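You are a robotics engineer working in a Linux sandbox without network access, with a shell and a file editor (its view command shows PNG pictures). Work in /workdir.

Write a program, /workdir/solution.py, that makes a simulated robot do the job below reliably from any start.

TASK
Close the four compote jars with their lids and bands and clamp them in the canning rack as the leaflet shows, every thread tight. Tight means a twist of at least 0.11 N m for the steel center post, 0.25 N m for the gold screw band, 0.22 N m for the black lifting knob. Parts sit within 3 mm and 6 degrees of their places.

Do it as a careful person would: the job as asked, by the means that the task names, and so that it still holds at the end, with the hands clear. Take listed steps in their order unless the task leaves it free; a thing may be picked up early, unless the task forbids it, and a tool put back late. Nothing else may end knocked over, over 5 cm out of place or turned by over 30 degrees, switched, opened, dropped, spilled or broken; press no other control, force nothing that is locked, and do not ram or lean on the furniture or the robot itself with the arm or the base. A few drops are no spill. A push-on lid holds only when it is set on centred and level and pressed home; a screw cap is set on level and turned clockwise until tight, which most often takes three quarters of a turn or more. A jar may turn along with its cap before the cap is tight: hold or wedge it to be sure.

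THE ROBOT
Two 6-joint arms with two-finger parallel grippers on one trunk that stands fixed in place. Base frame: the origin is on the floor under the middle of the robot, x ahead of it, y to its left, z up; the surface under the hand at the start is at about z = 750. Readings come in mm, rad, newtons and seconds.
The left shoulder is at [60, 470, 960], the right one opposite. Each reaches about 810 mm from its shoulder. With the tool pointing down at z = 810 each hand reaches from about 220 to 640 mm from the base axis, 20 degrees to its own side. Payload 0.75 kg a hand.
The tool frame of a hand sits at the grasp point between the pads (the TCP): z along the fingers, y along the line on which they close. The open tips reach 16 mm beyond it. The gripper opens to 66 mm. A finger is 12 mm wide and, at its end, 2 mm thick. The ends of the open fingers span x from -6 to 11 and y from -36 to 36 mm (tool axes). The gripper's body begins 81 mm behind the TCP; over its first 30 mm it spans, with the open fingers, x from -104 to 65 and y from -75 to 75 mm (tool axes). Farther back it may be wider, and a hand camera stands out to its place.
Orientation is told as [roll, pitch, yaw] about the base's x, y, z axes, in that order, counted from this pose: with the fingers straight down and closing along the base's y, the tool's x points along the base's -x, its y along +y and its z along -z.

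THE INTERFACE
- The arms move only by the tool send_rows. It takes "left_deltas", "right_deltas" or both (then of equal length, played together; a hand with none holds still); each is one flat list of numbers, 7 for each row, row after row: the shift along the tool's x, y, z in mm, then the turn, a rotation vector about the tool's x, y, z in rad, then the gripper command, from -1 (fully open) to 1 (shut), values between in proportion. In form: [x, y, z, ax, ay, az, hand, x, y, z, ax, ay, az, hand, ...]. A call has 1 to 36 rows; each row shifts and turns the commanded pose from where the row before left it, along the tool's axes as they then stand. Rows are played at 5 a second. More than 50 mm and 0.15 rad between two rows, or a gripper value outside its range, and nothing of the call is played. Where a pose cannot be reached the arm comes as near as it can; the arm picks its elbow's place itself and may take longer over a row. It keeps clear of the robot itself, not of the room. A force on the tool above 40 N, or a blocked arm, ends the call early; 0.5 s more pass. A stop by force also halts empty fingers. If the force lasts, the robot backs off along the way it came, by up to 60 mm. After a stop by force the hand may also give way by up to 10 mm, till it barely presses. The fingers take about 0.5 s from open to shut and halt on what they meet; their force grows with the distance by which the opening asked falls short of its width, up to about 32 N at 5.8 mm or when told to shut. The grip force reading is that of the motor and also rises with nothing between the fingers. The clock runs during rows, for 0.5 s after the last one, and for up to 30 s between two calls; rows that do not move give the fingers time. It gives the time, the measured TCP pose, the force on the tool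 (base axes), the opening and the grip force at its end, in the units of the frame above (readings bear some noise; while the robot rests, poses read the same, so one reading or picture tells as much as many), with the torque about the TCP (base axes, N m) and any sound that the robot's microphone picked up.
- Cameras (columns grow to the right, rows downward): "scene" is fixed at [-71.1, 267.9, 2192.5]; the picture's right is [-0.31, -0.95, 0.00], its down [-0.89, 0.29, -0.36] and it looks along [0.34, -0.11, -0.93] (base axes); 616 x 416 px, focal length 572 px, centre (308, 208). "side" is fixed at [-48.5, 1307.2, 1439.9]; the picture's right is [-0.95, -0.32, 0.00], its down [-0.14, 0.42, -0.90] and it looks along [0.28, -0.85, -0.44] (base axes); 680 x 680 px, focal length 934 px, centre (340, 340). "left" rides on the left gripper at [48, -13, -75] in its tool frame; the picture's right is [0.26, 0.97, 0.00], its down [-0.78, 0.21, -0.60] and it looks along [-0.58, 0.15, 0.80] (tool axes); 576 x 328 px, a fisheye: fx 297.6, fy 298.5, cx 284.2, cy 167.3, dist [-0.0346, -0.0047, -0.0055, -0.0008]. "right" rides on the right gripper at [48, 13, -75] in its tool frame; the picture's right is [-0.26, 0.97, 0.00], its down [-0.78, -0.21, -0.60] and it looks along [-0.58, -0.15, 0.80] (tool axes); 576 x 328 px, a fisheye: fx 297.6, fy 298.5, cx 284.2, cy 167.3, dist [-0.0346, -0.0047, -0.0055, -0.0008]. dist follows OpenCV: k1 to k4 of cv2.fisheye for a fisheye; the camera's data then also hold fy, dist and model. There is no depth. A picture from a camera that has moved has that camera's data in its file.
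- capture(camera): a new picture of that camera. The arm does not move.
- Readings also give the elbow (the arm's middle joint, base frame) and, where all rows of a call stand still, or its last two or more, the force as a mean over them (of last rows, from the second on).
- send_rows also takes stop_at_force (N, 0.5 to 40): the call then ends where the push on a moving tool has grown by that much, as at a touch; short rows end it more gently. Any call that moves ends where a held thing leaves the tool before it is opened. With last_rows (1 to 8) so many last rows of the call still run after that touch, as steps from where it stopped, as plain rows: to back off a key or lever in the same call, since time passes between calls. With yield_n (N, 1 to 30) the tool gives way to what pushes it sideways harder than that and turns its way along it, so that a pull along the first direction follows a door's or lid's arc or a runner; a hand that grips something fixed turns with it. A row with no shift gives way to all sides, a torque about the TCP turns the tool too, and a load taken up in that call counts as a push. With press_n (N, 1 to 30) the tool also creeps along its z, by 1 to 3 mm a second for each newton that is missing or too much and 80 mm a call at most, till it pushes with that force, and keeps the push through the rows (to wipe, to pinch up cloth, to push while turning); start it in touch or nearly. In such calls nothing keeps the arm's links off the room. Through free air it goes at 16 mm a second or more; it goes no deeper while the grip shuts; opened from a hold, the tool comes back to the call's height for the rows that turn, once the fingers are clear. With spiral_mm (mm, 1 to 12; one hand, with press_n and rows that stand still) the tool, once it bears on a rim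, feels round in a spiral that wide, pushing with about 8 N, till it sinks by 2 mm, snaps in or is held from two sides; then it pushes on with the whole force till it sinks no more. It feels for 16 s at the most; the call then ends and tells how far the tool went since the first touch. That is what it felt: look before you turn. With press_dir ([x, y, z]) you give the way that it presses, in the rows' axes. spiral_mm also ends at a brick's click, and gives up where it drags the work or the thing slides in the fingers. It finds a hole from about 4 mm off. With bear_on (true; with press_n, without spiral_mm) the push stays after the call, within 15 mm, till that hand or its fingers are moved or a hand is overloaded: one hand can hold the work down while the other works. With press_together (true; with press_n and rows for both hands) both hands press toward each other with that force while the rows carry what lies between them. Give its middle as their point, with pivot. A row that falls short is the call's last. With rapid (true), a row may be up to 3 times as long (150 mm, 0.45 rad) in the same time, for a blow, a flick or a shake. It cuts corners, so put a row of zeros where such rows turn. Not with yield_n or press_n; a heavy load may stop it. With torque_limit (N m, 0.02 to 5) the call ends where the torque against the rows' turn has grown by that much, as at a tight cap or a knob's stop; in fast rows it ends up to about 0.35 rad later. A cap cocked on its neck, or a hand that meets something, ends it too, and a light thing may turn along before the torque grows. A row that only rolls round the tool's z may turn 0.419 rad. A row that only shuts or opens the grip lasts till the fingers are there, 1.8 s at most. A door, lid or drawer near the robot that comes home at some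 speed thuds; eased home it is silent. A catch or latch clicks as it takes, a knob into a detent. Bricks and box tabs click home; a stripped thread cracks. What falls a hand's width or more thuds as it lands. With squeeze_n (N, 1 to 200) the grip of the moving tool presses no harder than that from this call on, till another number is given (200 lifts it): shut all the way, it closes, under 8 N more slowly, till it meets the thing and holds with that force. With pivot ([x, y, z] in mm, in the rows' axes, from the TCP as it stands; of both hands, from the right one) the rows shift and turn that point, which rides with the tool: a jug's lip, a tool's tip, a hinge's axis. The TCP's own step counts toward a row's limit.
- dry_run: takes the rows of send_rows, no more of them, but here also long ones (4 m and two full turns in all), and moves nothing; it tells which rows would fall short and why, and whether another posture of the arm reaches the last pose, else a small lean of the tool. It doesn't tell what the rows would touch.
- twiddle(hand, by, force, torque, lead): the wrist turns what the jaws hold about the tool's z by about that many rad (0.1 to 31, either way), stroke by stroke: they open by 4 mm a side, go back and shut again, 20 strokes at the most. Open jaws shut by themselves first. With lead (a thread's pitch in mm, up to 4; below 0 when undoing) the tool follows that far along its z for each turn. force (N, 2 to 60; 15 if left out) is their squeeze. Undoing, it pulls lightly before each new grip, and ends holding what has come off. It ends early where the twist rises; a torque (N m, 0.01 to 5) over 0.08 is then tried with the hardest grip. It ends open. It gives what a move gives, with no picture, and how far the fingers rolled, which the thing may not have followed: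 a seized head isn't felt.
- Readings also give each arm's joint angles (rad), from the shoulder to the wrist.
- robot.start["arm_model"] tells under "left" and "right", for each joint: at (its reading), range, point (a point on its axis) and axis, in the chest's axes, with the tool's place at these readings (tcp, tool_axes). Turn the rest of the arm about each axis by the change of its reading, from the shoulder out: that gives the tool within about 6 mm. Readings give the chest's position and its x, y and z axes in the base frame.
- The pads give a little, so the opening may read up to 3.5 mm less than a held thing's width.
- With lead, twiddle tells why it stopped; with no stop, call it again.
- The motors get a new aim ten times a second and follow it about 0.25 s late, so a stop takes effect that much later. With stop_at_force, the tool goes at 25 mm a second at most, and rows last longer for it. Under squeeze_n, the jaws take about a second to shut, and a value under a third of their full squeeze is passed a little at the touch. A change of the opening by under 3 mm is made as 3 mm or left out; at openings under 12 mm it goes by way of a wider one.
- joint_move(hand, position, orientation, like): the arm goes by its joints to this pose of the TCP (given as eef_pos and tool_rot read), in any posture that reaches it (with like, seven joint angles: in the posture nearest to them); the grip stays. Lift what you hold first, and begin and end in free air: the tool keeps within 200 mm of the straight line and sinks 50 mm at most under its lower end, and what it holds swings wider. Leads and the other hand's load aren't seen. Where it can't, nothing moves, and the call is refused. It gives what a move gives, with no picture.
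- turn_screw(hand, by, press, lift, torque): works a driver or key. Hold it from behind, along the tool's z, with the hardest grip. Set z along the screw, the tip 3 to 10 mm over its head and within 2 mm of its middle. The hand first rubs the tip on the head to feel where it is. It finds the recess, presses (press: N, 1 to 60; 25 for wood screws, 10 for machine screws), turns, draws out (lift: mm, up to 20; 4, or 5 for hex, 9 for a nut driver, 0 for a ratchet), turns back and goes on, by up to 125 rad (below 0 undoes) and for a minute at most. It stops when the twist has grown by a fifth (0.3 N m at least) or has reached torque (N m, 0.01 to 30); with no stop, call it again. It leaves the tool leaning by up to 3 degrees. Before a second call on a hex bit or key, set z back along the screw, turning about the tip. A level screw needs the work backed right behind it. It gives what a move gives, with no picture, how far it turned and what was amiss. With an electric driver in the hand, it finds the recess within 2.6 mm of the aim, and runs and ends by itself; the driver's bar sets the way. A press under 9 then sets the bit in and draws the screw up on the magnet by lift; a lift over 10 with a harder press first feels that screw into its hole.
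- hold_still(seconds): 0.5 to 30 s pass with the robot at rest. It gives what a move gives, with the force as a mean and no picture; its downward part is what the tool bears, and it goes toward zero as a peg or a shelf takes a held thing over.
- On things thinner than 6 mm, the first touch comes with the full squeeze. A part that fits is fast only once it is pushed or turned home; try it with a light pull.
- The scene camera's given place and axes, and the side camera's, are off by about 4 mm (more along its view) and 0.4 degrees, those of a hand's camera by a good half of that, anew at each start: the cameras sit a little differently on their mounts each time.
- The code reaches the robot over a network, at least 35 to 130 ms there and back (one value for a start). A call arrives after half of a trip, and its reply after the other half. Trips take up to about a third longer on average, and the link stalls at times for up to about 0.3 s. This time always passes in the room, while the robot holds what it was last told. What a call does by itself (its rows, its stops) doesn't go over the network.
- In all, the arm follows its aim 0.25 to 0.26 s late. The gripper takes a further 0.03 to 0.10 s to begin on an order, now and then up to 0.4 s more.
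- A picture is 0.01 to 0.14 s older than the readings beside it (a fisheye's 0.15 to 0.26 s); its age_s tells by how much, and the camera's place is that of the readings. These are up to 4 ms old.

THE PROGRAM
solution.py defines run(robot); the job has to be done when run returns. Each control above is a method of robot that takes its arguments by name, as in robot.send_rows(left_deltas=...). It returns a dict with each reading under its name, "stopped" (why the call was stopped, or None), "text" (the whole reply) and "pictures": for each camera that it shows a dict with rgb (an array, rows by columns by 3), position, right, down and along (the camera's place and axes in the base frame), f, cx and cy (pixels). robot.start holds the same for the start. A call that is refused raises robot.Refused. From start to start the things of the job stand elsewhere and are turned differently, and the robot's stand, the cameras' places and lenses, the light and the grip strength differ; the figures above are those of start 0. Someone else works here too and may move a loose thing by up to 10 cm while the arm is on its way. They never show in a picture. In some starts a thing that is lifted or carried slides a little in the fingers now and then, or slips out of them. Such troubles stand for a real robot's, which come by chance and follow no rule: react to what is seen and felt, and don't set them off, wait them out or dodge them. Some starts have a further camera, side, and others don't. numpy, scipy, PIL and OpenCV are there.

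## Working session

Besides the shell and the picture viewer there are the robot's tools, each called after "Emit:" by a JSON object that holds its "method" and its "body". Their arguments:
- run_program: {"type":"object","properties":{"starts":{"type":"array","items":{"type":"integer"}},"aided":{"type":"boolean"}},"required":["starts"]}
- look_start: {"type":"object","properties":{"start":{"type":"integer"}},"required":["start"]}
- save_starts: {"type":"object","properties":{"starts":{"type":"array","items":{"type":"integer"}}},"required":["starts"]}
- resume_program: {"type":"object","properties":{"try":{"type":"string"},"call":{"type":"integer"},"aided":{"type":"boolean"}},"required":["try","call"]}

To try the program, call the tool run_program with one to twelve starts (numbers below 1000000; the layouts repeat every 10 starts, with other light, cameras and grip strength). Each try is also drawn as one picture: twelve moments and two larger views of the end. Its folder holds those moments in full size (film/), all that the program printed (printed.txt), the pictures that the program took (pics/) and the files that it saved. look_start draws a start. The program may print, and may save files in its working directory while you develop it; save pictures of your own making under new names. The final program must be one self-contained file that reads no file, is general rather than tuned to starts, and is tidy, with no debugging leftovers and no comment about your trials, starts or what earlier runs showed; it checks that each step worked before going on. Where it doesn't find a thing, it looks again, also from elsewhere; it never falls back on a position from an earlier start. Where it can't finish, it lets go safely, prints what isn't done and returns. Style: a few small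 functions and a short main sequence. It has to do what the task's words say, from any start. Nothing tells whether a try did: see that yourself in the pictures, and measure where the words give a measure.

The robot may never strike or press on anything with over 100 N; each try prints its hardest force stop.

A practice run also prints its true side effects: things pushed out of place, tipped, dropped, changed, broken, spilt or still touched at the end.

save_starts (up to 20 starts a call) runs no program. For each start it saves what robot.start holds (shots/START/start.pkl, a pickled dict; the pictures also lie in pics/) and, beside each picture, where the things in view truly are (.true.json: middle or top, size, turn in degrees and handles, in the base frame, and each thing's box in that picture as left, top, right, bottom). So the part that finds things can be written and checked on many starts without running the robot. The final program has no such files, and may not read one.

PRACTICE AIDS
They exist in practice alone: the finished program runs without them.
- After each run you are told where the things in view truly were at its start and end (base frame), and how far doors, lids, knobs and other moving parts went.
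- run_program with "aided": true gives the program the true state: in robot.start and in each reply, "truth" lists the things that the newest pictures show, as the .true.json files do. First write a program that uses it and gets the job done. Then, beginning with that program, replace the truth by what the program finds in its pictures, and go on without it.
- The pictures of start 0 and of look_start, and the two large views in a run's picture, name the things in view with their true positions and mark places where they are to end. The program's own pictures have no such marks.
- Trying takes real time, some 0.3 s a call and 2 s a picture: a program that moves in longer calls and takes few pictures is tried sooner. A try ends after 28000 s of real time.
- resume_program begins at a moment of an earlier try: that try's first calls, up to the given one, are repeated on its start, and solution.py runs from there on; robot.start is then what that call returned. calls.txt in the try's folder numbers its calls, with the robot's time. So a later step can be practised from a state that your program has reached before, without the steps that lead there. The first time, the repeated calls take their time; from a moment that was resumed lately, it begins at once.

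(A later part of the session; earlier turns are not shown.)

View /workdir/tmp/m.png

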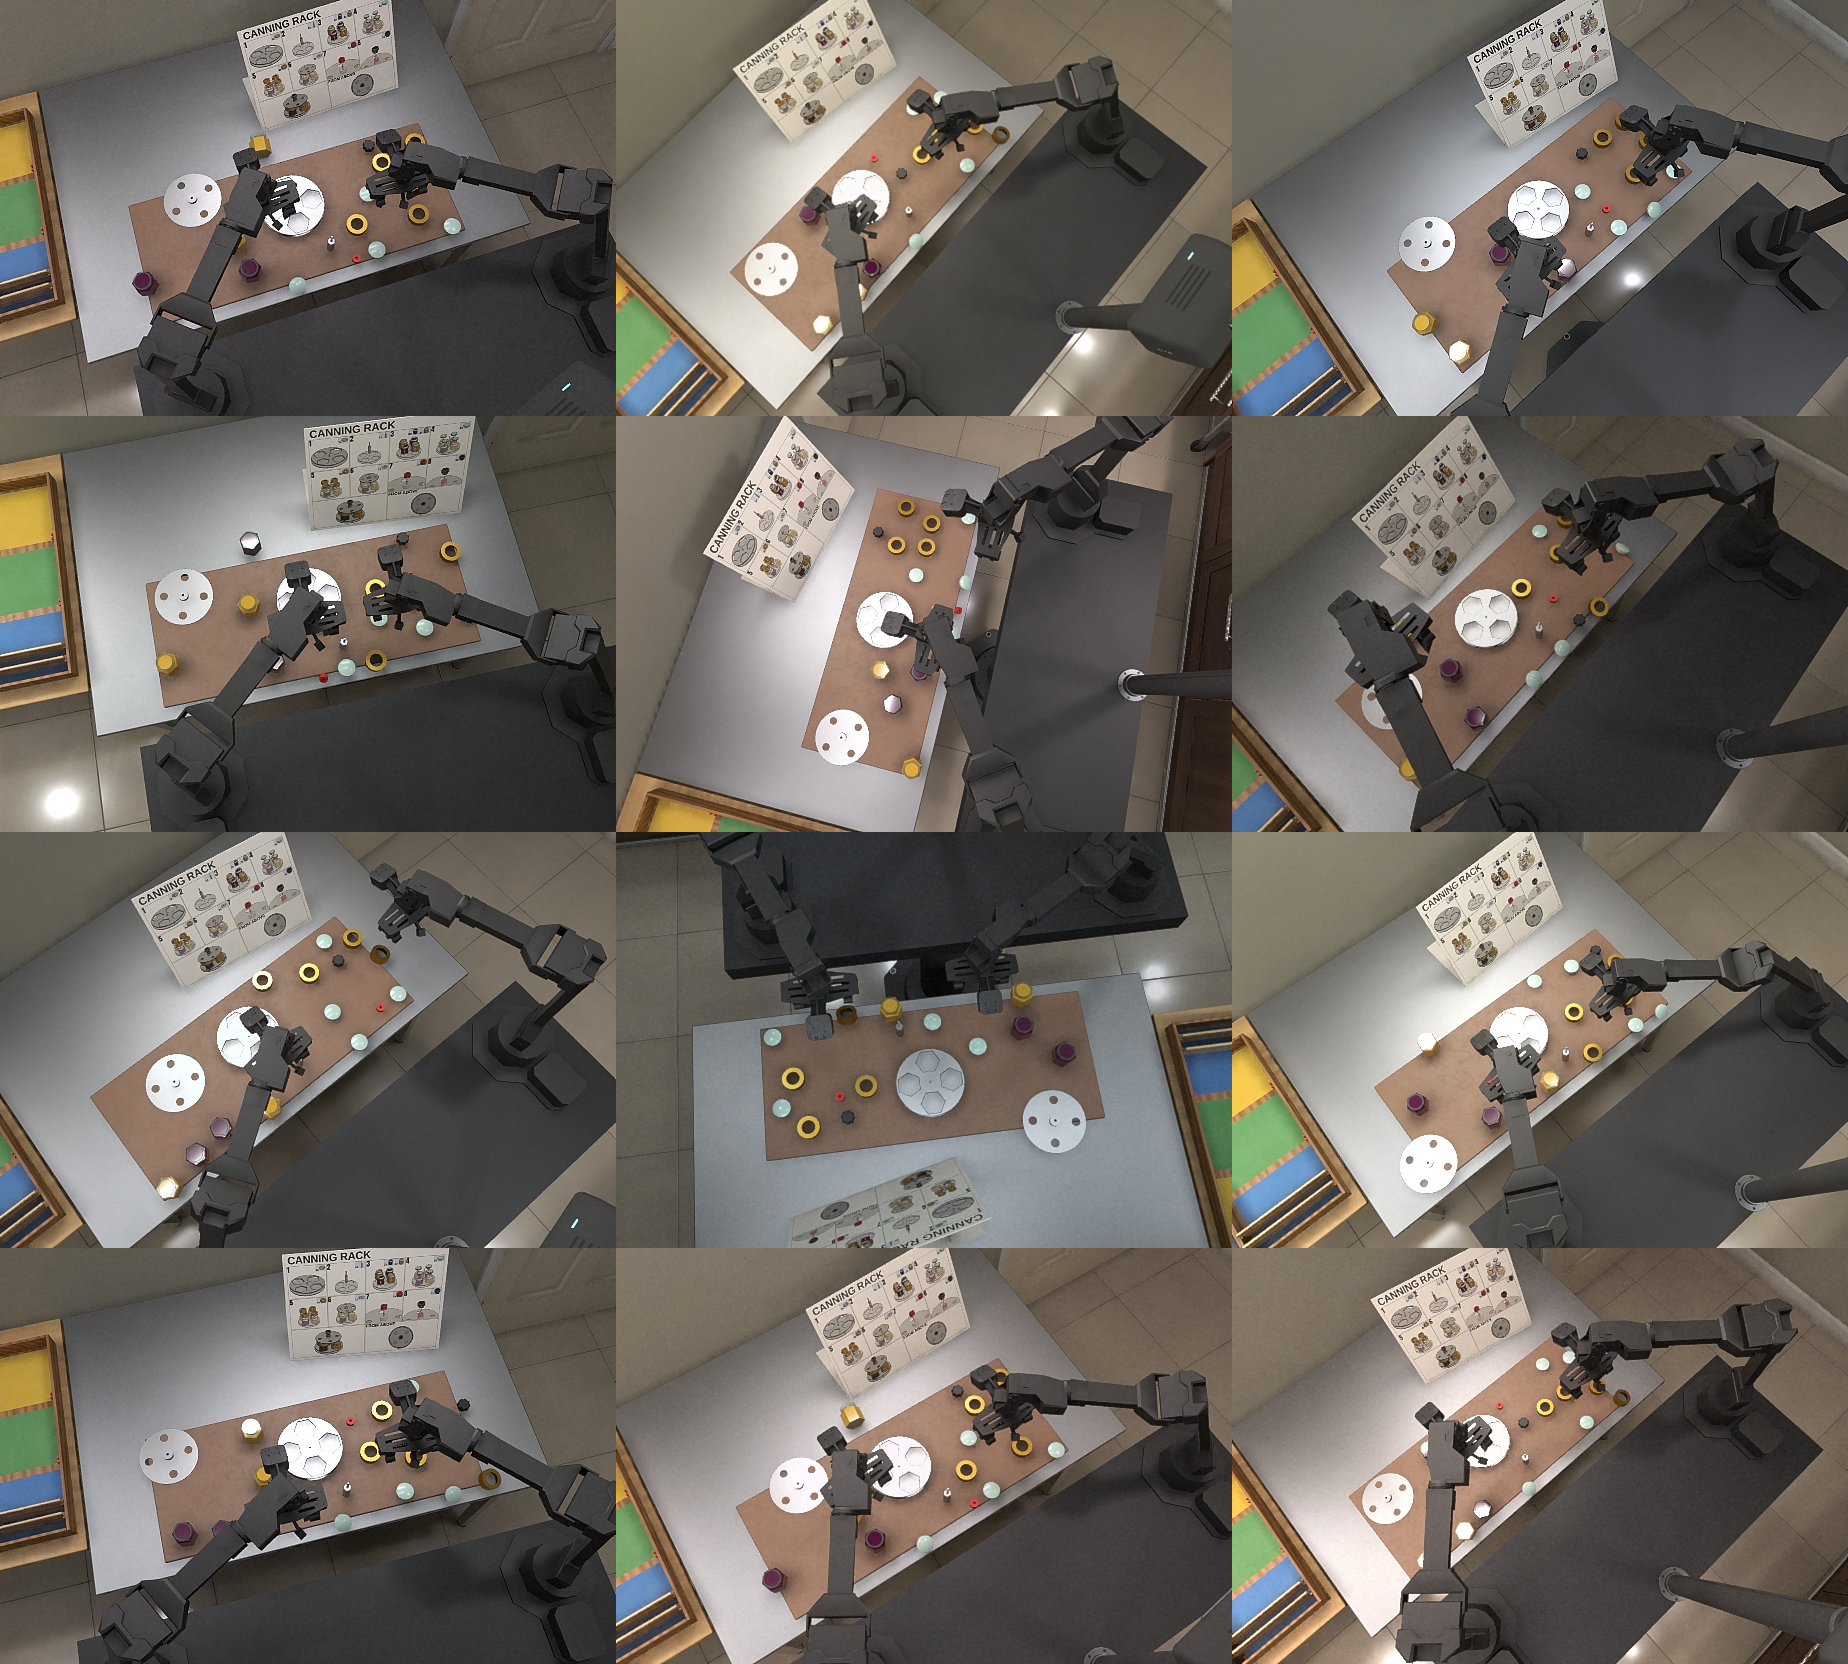

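```bash
cd /workdir; cat > solution.py <<'E'
import numpy as np, time, os, sys
from scipy.spatial.transform import Rotation as Rot
from PIL import Image
R0=np.diag([-1.,1,-1])
def rot(rpy): return Rot.from_euler('xyz',rpy).as_matrix()@R0
class Arm:
    def __init__(s,robot,side):
        s.r=robot; s.side=side; st=robot.start
        s.p=np.array(st[side+'_eef_pos']); s.R=rot(st[side+'_tool_rot']); s.g=-1
    def go(s,p,R,g=None,**kw):
        p=np.array(p,float)
        if g is not None: s.g=g
        rv=Rot.from_matrix(s.R.T@R).as_rotvec()
        n=int(max(1,np.ceil(np.linalg.norm(p-s.p)/30),np.ceil(np.linalg.norm(rv)/0.12)))
        rows=[];Rc=s.R
        for i in range(n):
            rows+=list(Rc.T@(p-s.p)/n)+list(rv/n)+[s.g]
            Rc=Rc@Rot.from_rotvec(rv/n).as_matrix()
        t=time.time()
        o=s.r.send_rows(**{s.side+'_deltas':[float(x) for x in rows]},**kw)
        s.p=p;s.R=R
        print('go',p,'->',o[s.side+'_eef_pos'],o[s.side+'_tool_rot'],o[s.side+'_force'],o['stopped'],list(o.get('pictures',{})),round(time.time()-t,2))
        return o
def run(robot):
    print(os.getcwd(),os.listdir('.'), [x for x in dir(robot) if x[0]!='_'])
    a=Arm(robot,'right')
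    o=a.go([500,-100,1000],rot([0,-0.3,0]))
    print(o['text']); print({k:v for k,v in o.items() if k not in('text','pictures')})
    t=time.time();o=robot.capture(camera='right');print(time.time()-t, o['text'])
    for p in ([640,-80,930],[690,-20,930],[690,-140,930],[680,-80,870]):
        a.go(p,rot([0,-0.55,0]))
        robot.capture(camera='right')
    robot.capture(camera='side')
    a.go([400,-100,1000],rot([0,0,0]))
E
```

```text
(no output)
```

Emit:
{"method": "run_program", "body": {"starts": [0], "aided": true}}

```text
start 0: the program ran to its end; ended at 10 s after 12 calls; force stops 0; side effects: none; picture: runs/002_start0/film.png
truly, at the start (base frame, mm): apple compote jar middle [665.0, 163.0, 775.0], turned -96.0 degrees; glass jar lid middle [439.0, -73.0, 769.0], turned 128.0 degrees; blueberry compote jar middle [374.0, 544.0, 793.0], turned -70.0 degrees; glass jar lid middle [260.0, 181.0, 765.0], turned -81.0 degrees; apple compote jar middle [414.0, 300.0, 793.0], turned 28.0 degrees; glass jar lid middle [284.0, -42.0, 769.0], turned 140.0 degrees; blueberry compote jar middle [326.0, 285.0, 793.0], turned 56.0 degrees; glass jar lid middle [284.0, -254.0, 769.0], turned 3.0 degrees; hold-down plate middle [570.0, 380.0, 769.0], turned 67.0 degrees; red collar middle [279.0, 16.0, 768.0], turned 108.0 degrees; steel center post middle [328.0, 70.0, 810.0], turned -90.0 degrees; gold screw band middle [511.0, -141.0, 772.0], turned 88.0 degrees; gold screw band middle [542.0, -250.0, 772.0], turned -64.0 degrees; gold screw band middle [364.0, -15.0, 772.0], turned -99.0 degrees; gold screw band middle [341.0, -180.0, 772.0], turned 64.0 degrees; black lifting knob middle [572.0, -124.0, 774.0], turned 73.0 degrees
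truly, at the end (base frame, mm): apple compote jar middle [665.0, 163.0, 775.0], turned -96.0 degrees; glass jar lid middle [439.0, -73.0, 769.0], turned 128.0 degrees; blueberry compote jar middle [374.0, 544.0, 793.0], turned -70.0 degrees; glass jar lid middle [260.0, 181.0, 765.0], turned -81.0 degrees; apple compote jar middle [414.0, 300.0, 793.0], turned 28.0 degrees; glass jar lid middle [284.0, -42.0, 769.0], turned 140.0 degrees; blueberry compote jar middle [326.0, 285.0, 793.0], turned 56.0 degrees; glass jar lid middle [284.0, -254.0, 769.0], turned 3.0 degrees; hold-down plate middle [570.0, 380.0, 769.0], turned 67.0 degrees; red collar middle [279.0, 16.0, 768.0], turned 108.0 degrees; steel center post middle [328.0, 70.0, 810.0], turned -90.0 degrees; gold screw band middle [511.0, -141.0, 772.0], turned 88.0 degrees; gold screw band middle [542.0, -250.0, 772.0], turned -64.0 degrees; gold screw band middle [364.0, -15.0, 772.0], turned -99.0 degrees; gold screw band middle [341.0, -180.0, 772.0], turned 64.0 degrees; black lifting knob middle [572.0, -124.0, 774.0], turned 73.0 degrees
 793.0], 'size': [50.0, 58.0, 62.0], 'yaw': -70.0, 'tilt': 0, 'foot_top_z': [762.0, 824.0]}, {'name': 'glass jar lid', 'centre': [260.0, 181.0, 765.0], 'size': [44.0, 44.0, 14.0], 'yaw': -81.0, 'tilt': 35, 'foot_top_z': [744.0, 785.0]}, {'name': 'apple compote jar', 'centre': [414.0, 300.0, 793.0], 'size': [50.0, 58.0, 62.0], 'yaw': 28.0, 'tilt': 0, 'foot_top_z': [762.0, 824.0]}, {'name': 'glass jar lid', 'centre': [284.0, -42.0, 769.0], 'size': [44.0, 44.0, 14.0], 'yaw': 140.0, 'tilt': 0, 'foot_top_z': [762.0, 776.0]}, {'name': 'blueberry compote jar', 'centre': [326.0, 285.0, 793.0], 'size': [50.0, 58.0, 62.0], 'yaw': 56.0, 'tilt': 0, 'foot_top_z': [762.0, 824.0]},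 {'name': 'glass jar lid', 'centre': [284.0, -254.0, 769.0], 'size': [44.0, 44.0, 14.0], 'yaw': 3.0, 'tilt': 0, 'foot_top_z': [762.0, 776.0]}, {'name': 'hold-down plate', 'centre': [570.0, 380.0, 769.0], 'size': [156.0, 156.0, 15.0], 'yaw': 67.0, 'tilt': 0, 'foot_top_z': [762.0, 777.0]}, {'name': 'red collar', 'centre': [279.0, 16.0, 768.0], 'size': [22.0, 22.0, 13.0], 'yaw': 108.0, 'tilt': 0, 'foot_top_z': [762.0, 775.0]}, {'name': 'steel center post', 'centre': [328.0, 70.0, 810.0], 'size': [21.0, 18.0, 96.0], 'yaw': -90.0, 'tilt': 0, 'foot_top_z': [762.0, 858.0]}, {'name': 'gold screw band', 'centre': [511.0, -141.0, 772.0], 'size': [54.0, 54.0, 21.0], 'yaw': 88.0, 'tilt': 0, 'foot_top_z': [762.0, 783.0]}, {'name': 'gold screw band', 'centre': [542.0, -250.0, 772.0], 'size': [54.0, 54.0, 21.0], 'yaw': -64.0, 'tilt': 0, 'foot_top_z': [762.0, 783.0]}, {'name': 'gold screw band', 'centre': [364.0, -15.0, 772.0], 'size': [54.0, 54.0, 21.0], 'yaw': -99.0, 'tilt': 0, 'foot_top_z': [762.0, 783.0]}, {'name': 'gold screw band', 'centre': [341.0, -180.0, 772.0], 'size': [54.0, 54.0, 21.0], 'yaw': 64.0, 'tilt': 0, 'foot_top_z': [762.0, 783.0]}, {'name': 'black lifting knob', 'centre': [572.0, -124.0, 774.0], 'size': [34.0, 34.0, 25.0], 'yaw': 73.0, 'tilt': 0, 'foot_top_z': [762.0, 787.0]}]}
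1.3306081295013428 taken
go [640. -80. 930.] -> [579.8, -87.1, 955.3] [0.005, -0.436, -0.003] [1.7, 1.5, -0.6] None [] 0.7
go [690. -20. 930.] -> [579.4, -87.5, 960.9] [0.008, -0.44, -0.002] [-2.0, -1.4, 1.4] None [] 0.39
go [ 690. -140.  930.] -> [578.0, -210.2, 944.6] [-0.01, -0.415, 0.0] [4.8, 1.7, -0.9] None [] 0.7
go [680. -80. 870.] -> [559.1, -149.0, 901.0] [0.003, -0.433, 0.0] [-3.7, -2.5, 1.0] None [] 0.63
go [ 400. -100. 1000.] -> [301.6, -168.1, 1056.1] [-0.002, 0.098, 0.004] [3.2, 2.9, 0.7] None [] 1.27
```

```bash
cd /workdir; ls -R runs/002_start0 | head -60; cut -c1-600 runs/002_start0/printed.txt; cat runs/002_start0/calls.txt | cut -c1-200
```

```text
runs/002_start0:
calls.txt
film
film.png
pics
printed.txt
solution.py

runs/002_start0/film:
00_0s.png
01_0s.png
02_0s.png
03_6s.png
04_6s.png
05_6s.png
06_6s.png
07_6s.png
08_6s.png
09_10s.png
10_10s.png
11_10s.png

runs/002_start0/pics:
000_left.json
000_left.png
000_right.json
000_right.png
000_scene.json
000_scene.png
000_side.json
000_side.png
002_right.json
002_right.png
004_right.json
004_right.png
006_right.json
006_right.png
009_right.json
009_right.png
011_right.json
011_right.png
012_side.json
012_side.png
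/workdir/runs/002_start0 ['.link', 'solution.py', 'printed.txt', 'pics'] ['Refused', 'start']
go [ 500. -100. 1000.] -> [497.0, -100.6, 1001.5] [0.005, -0.288, -0.003] [-4.0, -4.7, -1.1] None [] 0.88
time_s: 1.8
left_eef_pos: [355.6, 219.0, 1040.0]
left_tool_rot: [0.009, 0.011, -0.002]
left_force: [1.0, -0.4, 0.4]
left_moment: [0.03, 0.06, 0.0]
left_finger_gap: 65.9
left_finger_force: 0.0
left_joint angles: [0.703, 0.106, 0.0, 1.506, 0.002, 1.543, 0.702]
left_elbow: [129.1, 410.9, 1252.0]
right_eef_pos: [497.0, -100.6, 1001.5]
right_tool_rot: [0.005, -0.288, -0.003]
right_force: [-4.0, -4.7, -1.1]
right_moment: [-0.05, 0.15, -0.03]
right_finger_gap: 65.9
right_finger_force: 0.1
right_joint angles: [0.77, 0.661, 0.0, 0.799, -0.195, 1.47, 0.77]
right_elbow: [226.0, -309.1, 1160.0]
right joints allow a turn about the tool's z of: [2.269, -3.84]
chest position: [-0.0, 0.2, 960.0]
chest axes: [[1.0, 0.0, 0.0], [0.0, 1.0, 0.0], [0.0, 0.0, 1.0]]
{'stopped': None, 'time_s': 1.8, 'left_eef_pos': [355.6, 219.0, 1040.0], 'left_tool_rot': [0.009, 0.011, -0.002], 'left_force': [1.0, -0.4, 0.4], 'left_moment': [0.03, 0.06, 0.0], 'left_finger_gap': 65.9, 'left_finger_force': 0.0, 'left_joint angles': [0.703, 0.106, 0.0, 1.506, 0.002, 1.543, 0.702], 'left_elbow': [129.1, 410.9, 1252.0], 'right_eef_pos': [497.0, -100.6, 1001.5], 'right_tool_rot': [0.005, -0.288, -0.003], 'right_force': [-4.0, -4.7, -1.1], 'right_moment': [-0.05, 0.15, -0.03], 'right_finger_gap': 65.9, 'right_finger_force': 0.1, 'right_joint angles': [0.77, 0.661, 0.0, 0.799, -0
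1.3306081295013428 taken
go [640. -80. 930.] -> [579.8, -87.1, 955.3] [0.005, -0.436, -0.003] [1.7, 1.5, -0.6] None [] 0.7
go [690. -20. 930.] -> [579.4, -87.5, 960.9] [0.008, -0.44, -0.002] [-2.0, -1.4, 1.4] None [] 0.39
go [ 690. -140.  930.] -> [578.0, -210.2, 944.6] [-0.01, -0.415, 0.0] [4.8, 1.7, -0.9] None [] 0.7
go [680. -80. 870.] -> [559.1, -149.0, 901.0] [0.003, -0.433, 0.0] [-3.7, -2.5, 1.0] None [] 0.63
go [ 400. -100. 1000.] -> [301.6, -168.1, 1056.1] [-0.002, 0.098, 0.004] [3.2, 2.9, 0.7] None [] 1.27
1 1.8 s send_rows
2 1.9 s capture
3 3.5 s send_rows
4 3.6 s capture
5 4.4 s send_rows
6 4.5 s capture
7 6.0 s send_rows
8 6.1 s capture
9 7.3 s send_rows
10 7.4 s capture
11 7.5 s capture
12 10.3 s send_rows
```

View /workdir/runs/002_start0/film.png

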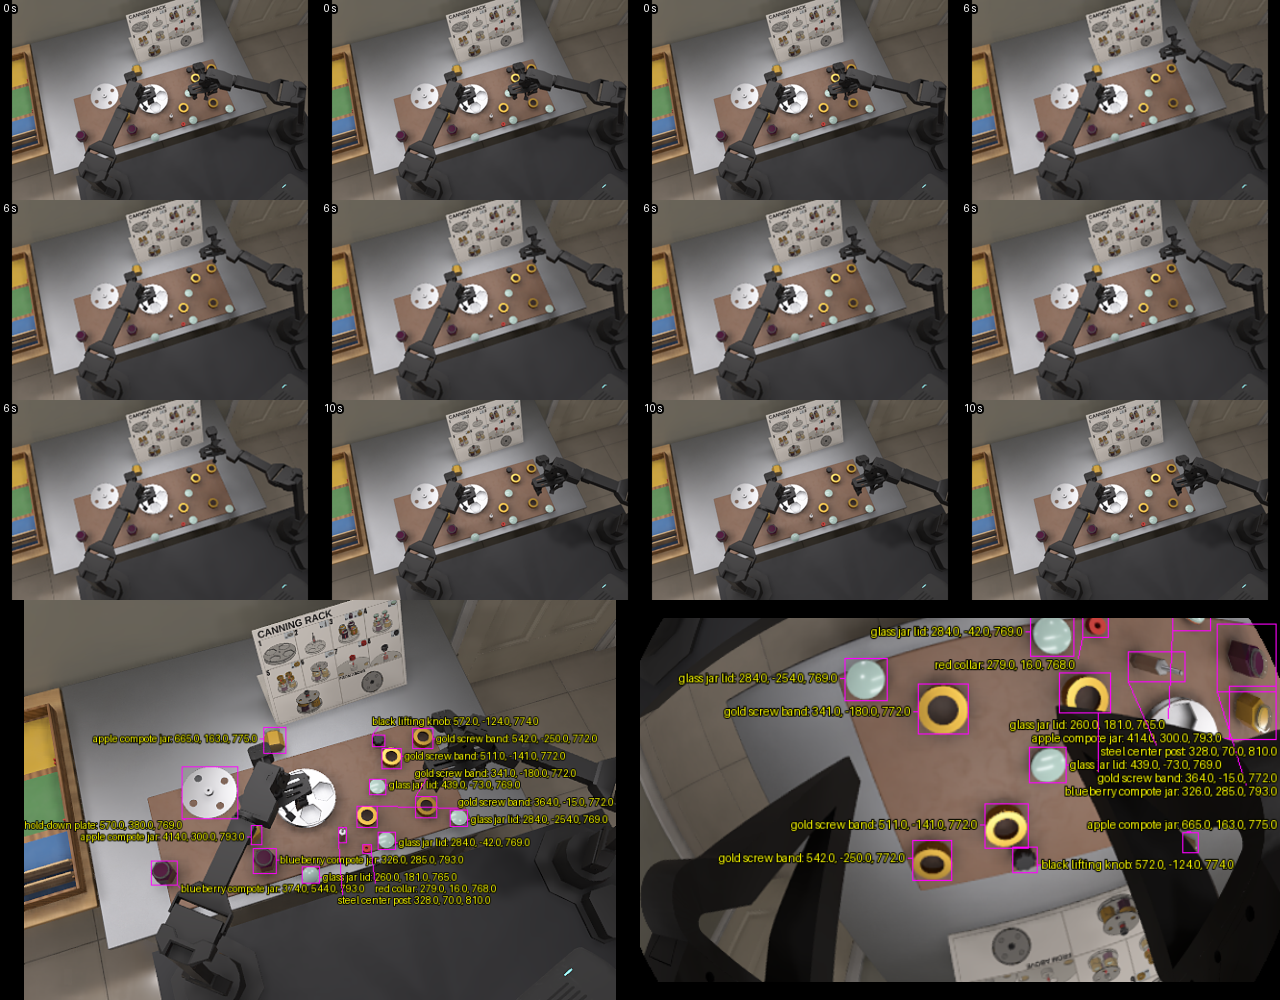

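```bash
cd /workdir; python3 -c "
from PIL import Image
W=Image.new('RGB',(1728,984))
im=Image.open('runs/002_start0/pics/004_right.png').rotate(180).resize((1728,984),Image.LANCZOS)
im.save('tmp/a.png')"
```

```text
(no output)
```

View /workdir/tmp/a.png

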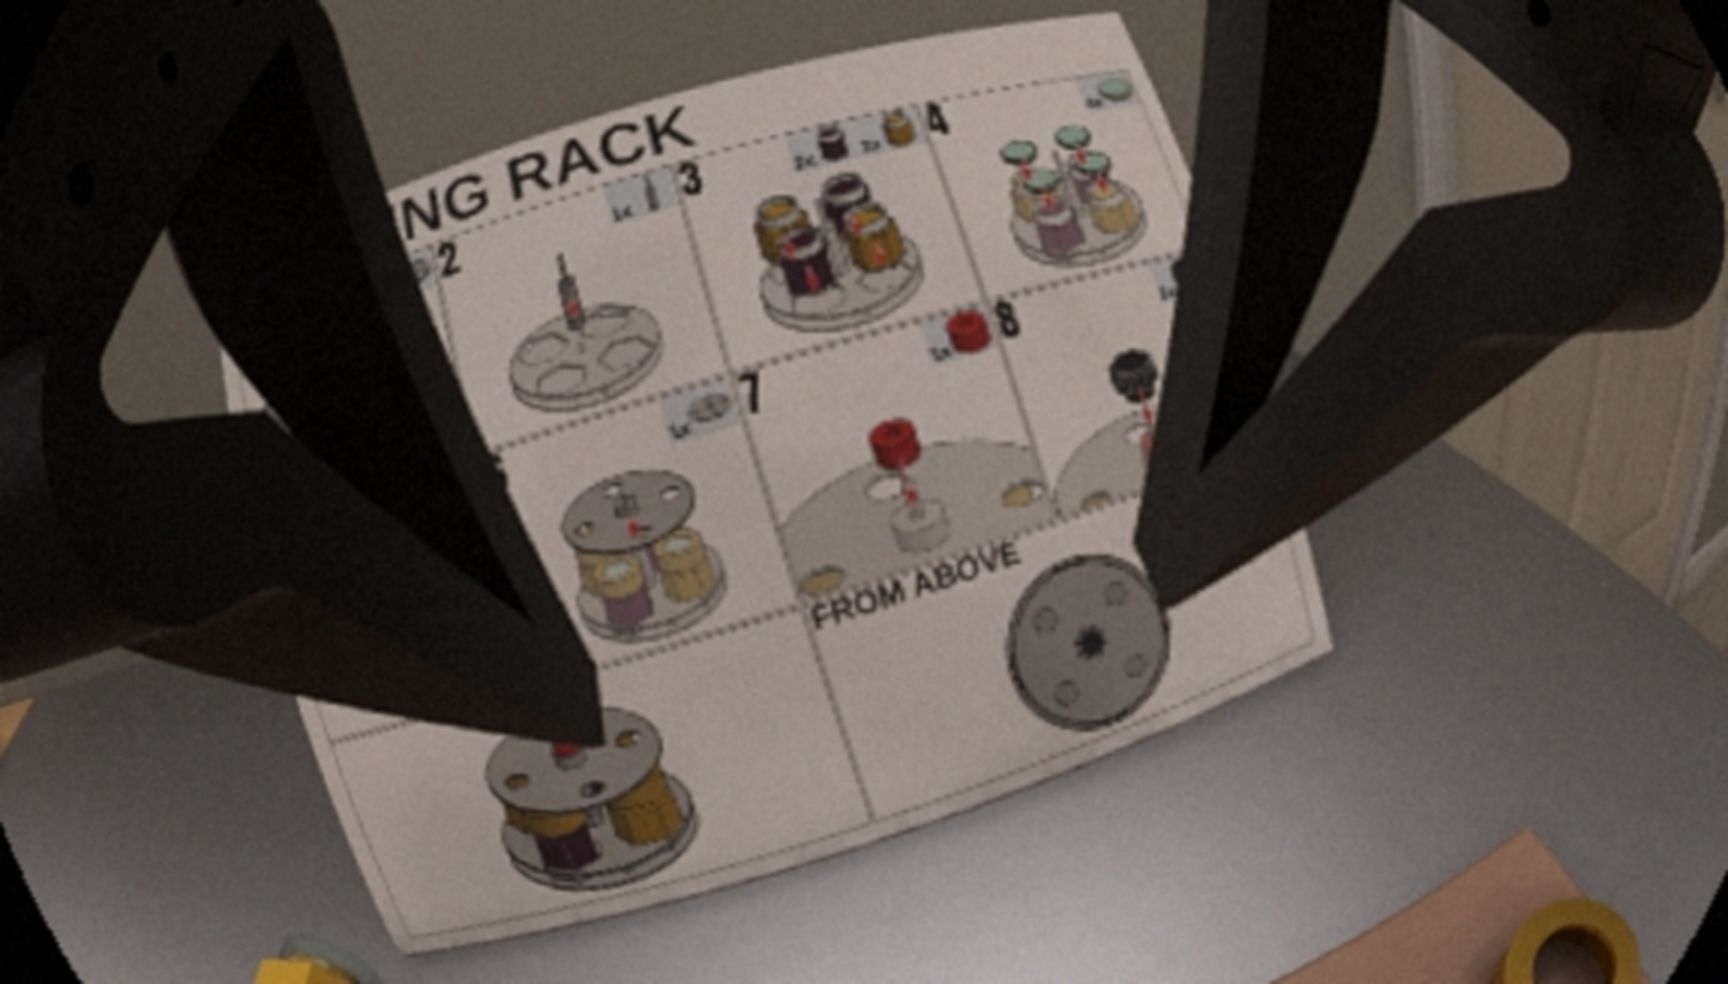

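```bash
cd /workdir; cat > tmp/top.py <<'E'
import pickle,sys,numpy as np,cv2
from PIL import Image
def proj(c,P):
    d=np.asarray(P,float)-c['position']
    x,y,z=d@c['right'],d@c['down'],d@c['along']
    return np.stack([c['cx']+c['f']*x/z,c['cy']+c['f']*y/z],-1)
def top(c,z=762,s=0.5):
    X,Y=np.meshgrid(np.arange(900,150,-1/s),np.arange(750,-650,-1/s),indexing='ij')
    uv=proj(c,np.stack([X,Y,np.full_like(X,z)],-1)).astype(np.float32)
    im=cv2.remap(c['rgb'],uv[...,0]-.5,uv[...,1]-.5,cv2.INTER_CUBIC)
    return im
if __name__=='__main__':
    ims=[]
    for s in range(10):
        st=pickle.load(open(f'shots/{s}/start.pkl','rb'))
        im=top(st['pictures']['scene'],772).copy()
        for y in (470,-470):
            cv2.circle(im,(int((750-y)/2),int((900-60)/2)),300,(0,255,255),1)
        for x in range(200,900,100): cv2.line(im,(0,(900-x)//2),(8,(900-x)//2),(255,255,0))
        cv2.putText(im,str(s),(10,30),0,1,(255,255,255),2)
        ims.append(im)
    W=np.vstack([np.hstack(ims[i:i+2]) for i in range(0,10,2)])
    Image.fromarray(W).save('tmp/a.png')
E
python3 tmp/top.py
```

```text
(no output)
```

View /workdir/tmp/a.png

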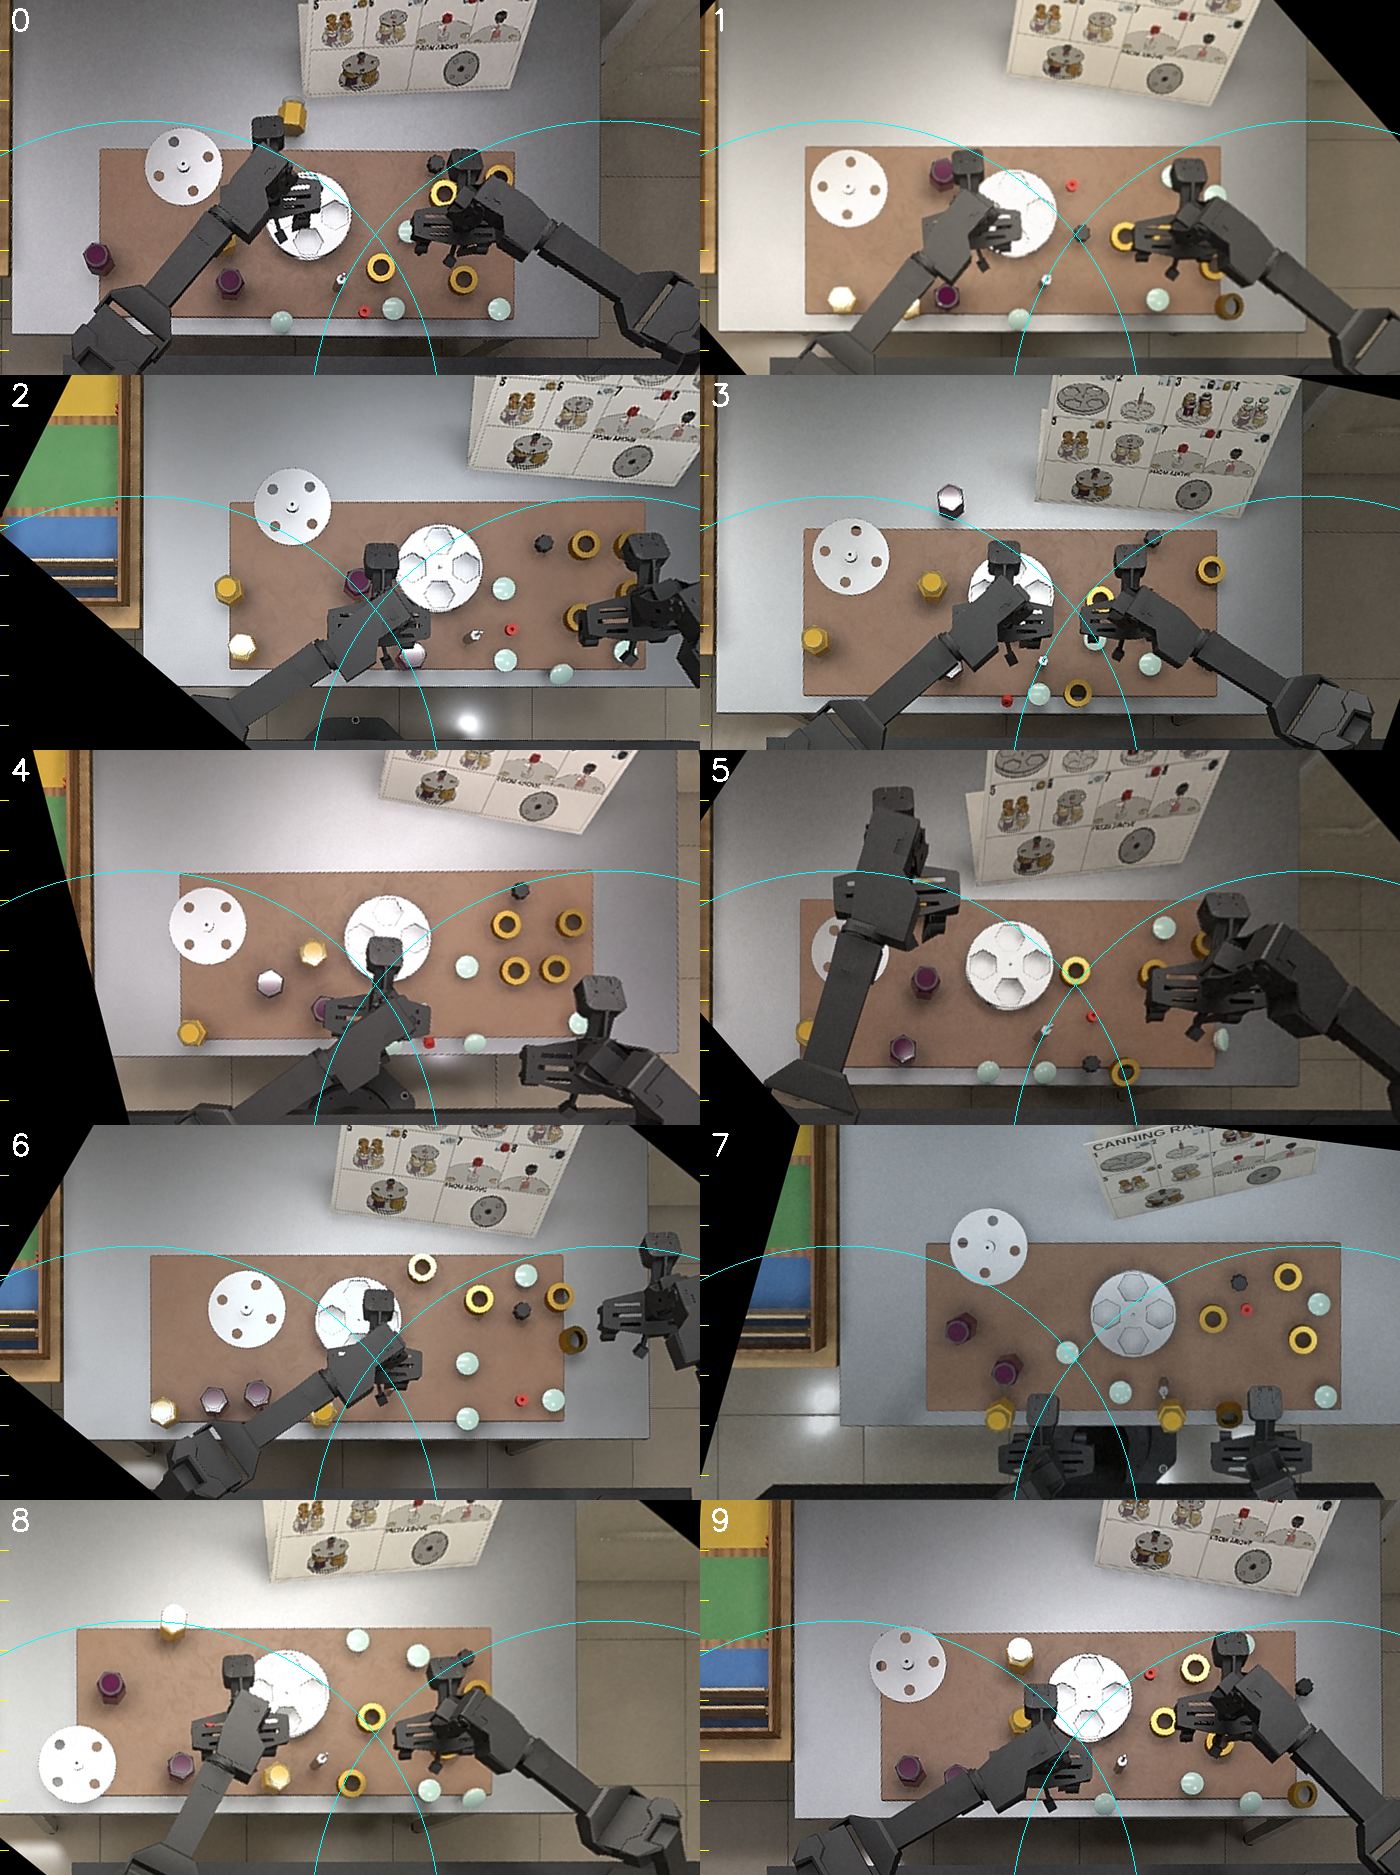

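Emit:
{"method": "look_start", "body": {"start": 7}}

```text
time_s: 0.0
left_eef_pos: [351.5, 12.5, 972.1]
left_tool_rot: [0.016, 0.011, -0.005]
left_force: [-0.9, 0.3, -1.4]
left_moment: [-0.02, -0.03, 0.0]
left_finger_gap: 66.0
left_finger_force: 0.1
left_joint angles: [1.004, 0.75, 0.0, 0.71, 0.002, 1.7, 0.998]
left_elbow: [193.0, 260.9, 1139.1]
right_eef_pos: [375.6, -322.4, 1035.8]
right_tool_rot: [-0.007, 0.012, 0.003]
right_force: [-0.1, 0.4, -0.4]
right_moment: [0.01, -0.01, 0.01]
right_finger_gap: 66.0
right_finger_force: 0.1
right_joint angles: [0.438, -0.024, 0.0, 1.681, -0.002, 1.497, 0.435]
right_elbow: [106.9, -448.1, 1261.0]
chest position: [0.2, -0.1, 960.0]
chest axes: [[1.0, 0.0, 0.0], [0.0, 1.0, 0.0], [0.0, 0.0, 1.0]]
pictures: runs/003_start7/pics/000_scene.png, runs/003_start7/pics/000_right.png, runs/003_start7/pics/000_left.png, runs/003_start7/pics/000_side.png
```

View /workdir/runs/003_start7/pics/000_side.png

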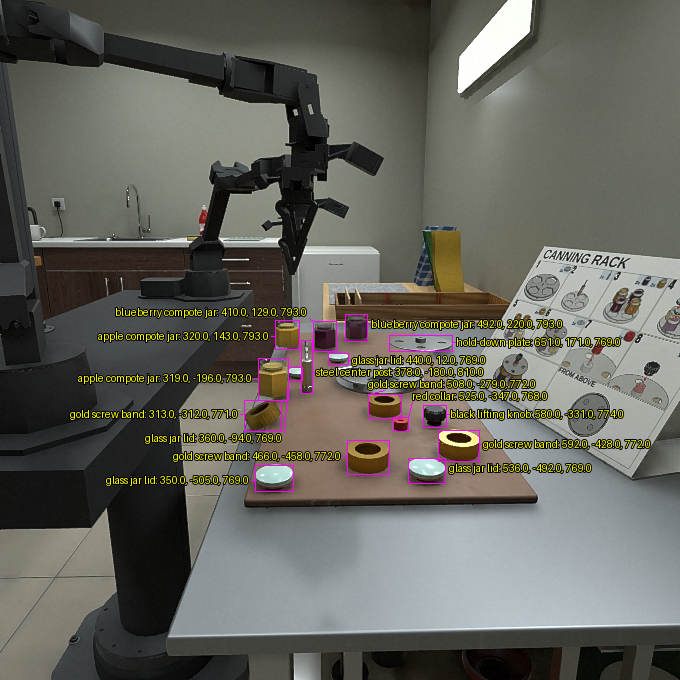

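```bash
cd /workdir; mkdir -p dev; cat > dev/xlib.py <<'E'
"""exploration helpers"""
import numpy as np, time, os, sys, json, pickle
from scipy.spatial.transform import Rotation as Rot
np.set_printoptions(precision=2,suppress=True,linewidth=200)
R0=np.diag([-1.,1,-1])
def rot(rpy): return Rot.from_euler('xyz',rpy).as_matrix()@R0
def rv(v): return Rot.from_rotvec(v).as_matrix()
def lg(R): return Rot.from_matrix(R).as_rotvec()
def tool(yaw=0,tilt=0,az=None):
    """tilt: fingers lean toward azimuth az (default yaw)"""
    az=yaw if az is None else az
    return rv(np.array([np.sin(az),-np.cos(az),0])*tilt)@rv([0,0,yaw])@R0
LOG=[]
class Arm:
    def __init__(s,robot,side):
        s.r=robot; s.side=side; st=robot.start
        s.p=np.array(st[side+'_eef_pos']); s.R=rot(st[side+'_tool_rot']); s.g=-1; s.o=st
    def meas(s): return np.array(s.o[s.side+'_eef_pos']),rot(s.o[s.side+'_tool_rot'])
    def sync(s): s.p,s.R=s.meas()
    def go(s,p,R=None,g=None,step=30,rstep=0.12,hold=0,v=True,**kw):
        p=np.array(p,float); R=s.R if R is None else R
        if g is not None: s.g=g
        w=lg(s.R.T@R)
        n=int(max(1,np.ceil(np.linalg.norm(p-s.p)/step),np.ceil(np.linalg.norm(w)/rstep)))
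        rows=[];Rc=s.R
        for i in range(n):
            rows.append(list(Rc.T@(p-s.p)/n)+list(w/n)+[s.g])
            Rc=Rc@rv(w/n)
        rows+=[[0]*6+[s.g]]*hold
        for i in range(0,len(rows),36):
            o=s.r.send_rows(**{s.side+'_deltas':[float(x) for r in rows[i:i+36] for x in r]},**kw)
            if o['stopped']: break
        s.p=p;s.R=R;s.o=o
        if v: s.show('go')
        if o['stopped']: s.sync()
        return o
    def show(s,tag):
        o=s.o;mp,mR=s.meas();k=s.side
        extra=[l for l in o['text'].split('\n') if not l.startswith(('left','right','chest','time_s'))]
        print(tag,k[0],s.p,'err',mp-s.p,np.degrees(lg(mR@s.R.T)),'F',o[k+'_force'],'M',o[k+'_moment'],'gap',o[k+'_finger_gap'],o[k+'_finger_force'],o['stopped'] or '',extra or '')
    def shot(s,tag='',cam=None):
        o=s.r.capture(camera=cam or s.side)
        rec=dict(tag=tag,side=s.side,cam=cam or s.side,pic=o['pictures'][cam or s.side],truth=o.get('truth'),read={k:v for k,v in s.o.items() if k not in('pictures','truth','text','arm_model')},cmd=(s.p,s.R))
        LOG.append(rec); return rec
def save(robot):
    pickle.dump(dict(start={k:v for k,v in robot.start.items()},log=LOG),open('log.pkl','wb'))
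E
cat > solution.py <<'E'
import sys; sys.path.insert(0,'/workdir/dev')
from xlib import *
def run(robot):
    L=Arm(robot,'left');R=Arm(robot,'right')
    R.go([400,-200,1000],tool(0))
    R.go([600,-50,930],tool(0.0,0.9))
    for p in ([660,-20,900],[680,-20,930],[660,30,870],[680,-70,880]):
        R.go(p,tool(0.0,1.0),hold=2); R.shot('leaflet')
    R.go([350,-300,1000],tool(0))
    L.go([520,180,950],tool(0),hold=2);L.shot('rack')
    L.go([520,180,880],tool(0),hold=2);L.shot('rack')
    L.go([520,180,830],tool(0),hold=2);L.shot('rack')
    L.go([470,180,830],tool(0),hold=2);L.shot('rack')
    L.go([470,180,950],tool(0))
    L.go([378,120,900],tool(0),hold=2);L.shot('post')
    L.go([345,160,900],tool(0),hold=2);L.shot('post')
    L.go([347,202,860],tool(0),hold=2);L.shot('jar')
    L.go([367,391,900],tool(0));L.go([367,391,850],tool(0),hold=2);L.shot('jar')
    L.go([367,391,900],tool(0));L.go([466,332,900],tool(0));L.go([466,332,800],tool(0),hold=2);L.shot('collar')
    L.go([466,332,900],tool(0));L.go([381,598,900],tool(0));L.go([381,598,820],tool(0),hold=2);L.shot('plate')
    L.go([381,598,950],tool(0))
    R.go([325,-107,900],tool(0));R.go([325,-107,800],tool(0),hold=2);R.shot('lid')
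    R.go([312,-198,810],tool(0),hold=2);R.shot('lid')
    R.go([414,-138,810],tool(0),hold=2);R.shot('band')
    R.go([575,-178,820],tool(0),hold=2);R.shot('knob')
    R.go([500,-178,950],tool(0))
    L.shot('scene','scene');L.shot('side','side')
    save(robot)
E
```

```text
(no output)
```

Emit:
{"method": "run_program", "body": {"starts": [8], "aided": true}}

```text
start 8: the program ran to its end; ended at 54 s after 50 calls; force stops 1, the hardest at 40 N; side effects: none; picture: runs/004_start8/film.png
truly, at the start (base frame, mm): apple compote jar middle [653.0, 405.0, 793.0], turned -156.0 degrees; glass jar lid middle [312.0, -198.0, 766.0], turned -98.0 degrees; blueberry compote jar middle [526.0, 528.0, 793.0], turned -6.0 degrees; glass jar lid middle [595.0, -86.0, 769.0], turned -179.0 degrees; apple compote jar middle [347.0, 202.0, 793.0], turned 36.0 degrees; glass jar lid middle [626.0, 35.0, 769.0], turned -156.0 degrees; blueberry compote jar middle [367.0, 391.0, 793.0], turned -142.0 degrees; glass jar lid middle [325.0, -107.0, 769.0], turned -164.0 degrees; hold-down plate middle [381.0, 598.0, 769.0], turned 87.0 degrees; red collar middle [466.0, 332.0, 768.0], turned -144.0 degrees; steel center post middle [378.0, 120.0, 810.0], turned -90.0 degrees; gold screw band middle [470.0, 10.0, 772.0], turned 9.0 degrees; gold screw band middle [338.0, 50.0, 772.0], turned 96.0 degrees; gold screw band middle [414.0, -138.0, 772.0], turned 82.0 degrees; gold screw band middle [516.0, -200.0, 772.0], turned 104.0 degrees; black lifting knob middle [588.0, -178.0, 774.0], turned -61.0 degrees
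truly, at the end (base frame, mm): apple compote jar middle [653.0, 405.0, 793.0], turned -156.0 degrees; glass jar lid middle [312.0, -198.0, 766.0], turned -98.0 degrees; blueberry compote jar middle [526.0, 528.0, 793.0], turned -6.0 degrees; glass jar lid middle [573.0, -99.0, 769.0], turned 179.0 degrees; apple compote jar middle [347.0, 202.0, 793.0], turned 36.0 degrees; glass jar lid middle [626.0, 35.0, 769.0], turned -156.0 degrees; blueberry compote jar middle [367.0, 391.0, 793.0], turned -142.0 degrees; glass jar lid middle [325.0, -107.0, 769.0], turned -164.0 degrees; hold-down plate middle [381.0, 598.0, 769.0], turned 87.0 degrees; red collar middle [466.0, 332.0, 768.0], turned -144.0 degrees; steel center post middle [378.0, 120.0, 810.0], turned -90.0 degrees; gold screw band middle [470.0, 10.0, 772.0], turned 9.0 degrees; gold screw band middle [338.0, 50.0, 772.0], turned 96.0 degrees; gold screw band middle [414.0, -138.0, 772.0], turned 82.0 degrees; gold screw band middle [516.0, -200.0, 772.0], turned 104.0 degrees; black lifting knob middle [587.0, -178.0, 774.0], turned -61.0 degrees
 -3.0, -1.1] M [0.03, 0.09, -0.01] gap 66.1 0.1  ['stops so far: 1, the hardest at 40 N']
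go l [367. 391. 900.] err [ 2.8 -2.3 -4.3] [-0.29  0.11  0.  ] F [2.6, -1.8, -0.2] M [0.0, -0.12, -0.01] gap 66.1 0.0  ['stops so far: 1, the hardest at 40 N']
go l [367. 391. 850.] err [ 3.6 -2.4  2.6] [-0.46 -0.52 -0.12] F [0.1, 0.3, 2.1] M [0.03, 0.08, 0.0] gap 66.1 0.1  ['stops so far: 1, the hardest at 40 N']
go l [367. 391. 900.] err [-1.8 -1.6 -6.7] [-0.17  0.8  -0.11] F [-0.1, 0.7, -1.5] M [0.0, -0.07, -0.03] gap 66.1 0.0  ['stops so far: 1, the hardest at 40 N']
go l [466. 332. 900.] err [-1.3  0.8  0.8] [-0.52  0.    0.  ] F [-3.0, 0.7, -0.3] M [-0.05, -0.04, 0.01] gap 66.1 0.1  ['stops so far: 1, the hardest at 40 N']
go l [466. 332. 800.] err [ 3.5 -0.9  4.3] [-0.51 -0.52  0.17] F [0.6, 0.0, 1.8] M [0.07, 0.09, 0.0] gap 66.1 0.1  ['stops so far: 1, the hardest at 40 N']
go l [466. 332. 900.] err [ -2.5  -0.9 -11.9] [0.   1.32 0.  ] F [0.8, -0.5, -2.9] M [-0.06, -0.06, 0.03] gap 66.1 0.1  ['stops so far: 1, the hardest at 40 N']
go l [381. 598. 900.] err [ 1.  -2.  -5.6] [-1.09  0.57  0.12] F [2.1, 0.2, -0.8] M [-0.04, 0.11, -0.01] gap 66.1 0.0  ['stops so far: 1, the hardest at 40 N']
go l [381. 598. 820.] err [ 2.5 -1.9  1.5] [-0.69 -0.52  0.11] F [0.3, 0.0, 2.3] M [-0.02, 0.12, -0.03] gap 66.1 0.0  ['stops so far: 1, the hardest at 40 N']
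go l [381. 598. 950.] err [-1.2 -4.2 -9.6] [-1.49  0.92 -0.1 ] F [0.4, -1.0, -2.6] M [0.03, -0.11, 0.01] gap 66.1 0.0  ['stops so far: 1, the hardest at 40 N']
go r [ 325. -107.  900.] err [-3.  -5.7 11.1] [ 0.12 -0.4   0.69] F [-1.9, -1.8, 0.0] M [-0.07, 0.07, 0.01] gap 66.1 0.0  ['stops so far: 1, the hardest at 40 N']
go r [ 325. -107.  800.] err [ 1.   1.1 12.4] [ 0.81 -0.97  0.58] F [-0.2, 0.3, 1.7] M [-0.04, 0.11, -0.01] gap 66.1 0.0  ['stops so far: 1, the hardest at 40 N']
go r [ 312. -198.  810.] err [-0.2 -0.6  2.9] [-0.17 -0.17  0.57] F [2.3, 2.5, -1.0] M [-0.06, 0.02, 0.0] gap 66.1 0.1  ['stops so far: 1, the hardest at 40 N']
go r [ 414. -138.  810.] err [-2.  -2.9  9.9] [ 0.4  -0.69  0.58] F [-3.9, -2.0, 0.4] M [0.04, -0.01, 0.01] gap 66.1 0.1  ['stops so far: 1, the hardest at 40 N']
go r [ 575. -178.  820.] err [-1.5 -1.6 11.3] [ 0.4  -0.4   0.29] F [-6.2, -4.2, -0.6] M [0.01, -0.06, -0.01] gap 66.1 0.1  ['stops so far: 1, the hardest at 40 N']
go r [ 500. -178.  950.] err [-0.5  0.  -0.8] [-0.    0.34  0.69] F [5.5, 4.3, -0.2] M [0.04, -0.06, 0.02] gap 66.1 0.0  ['stops so far: 1, the hardest at 40 N']
```

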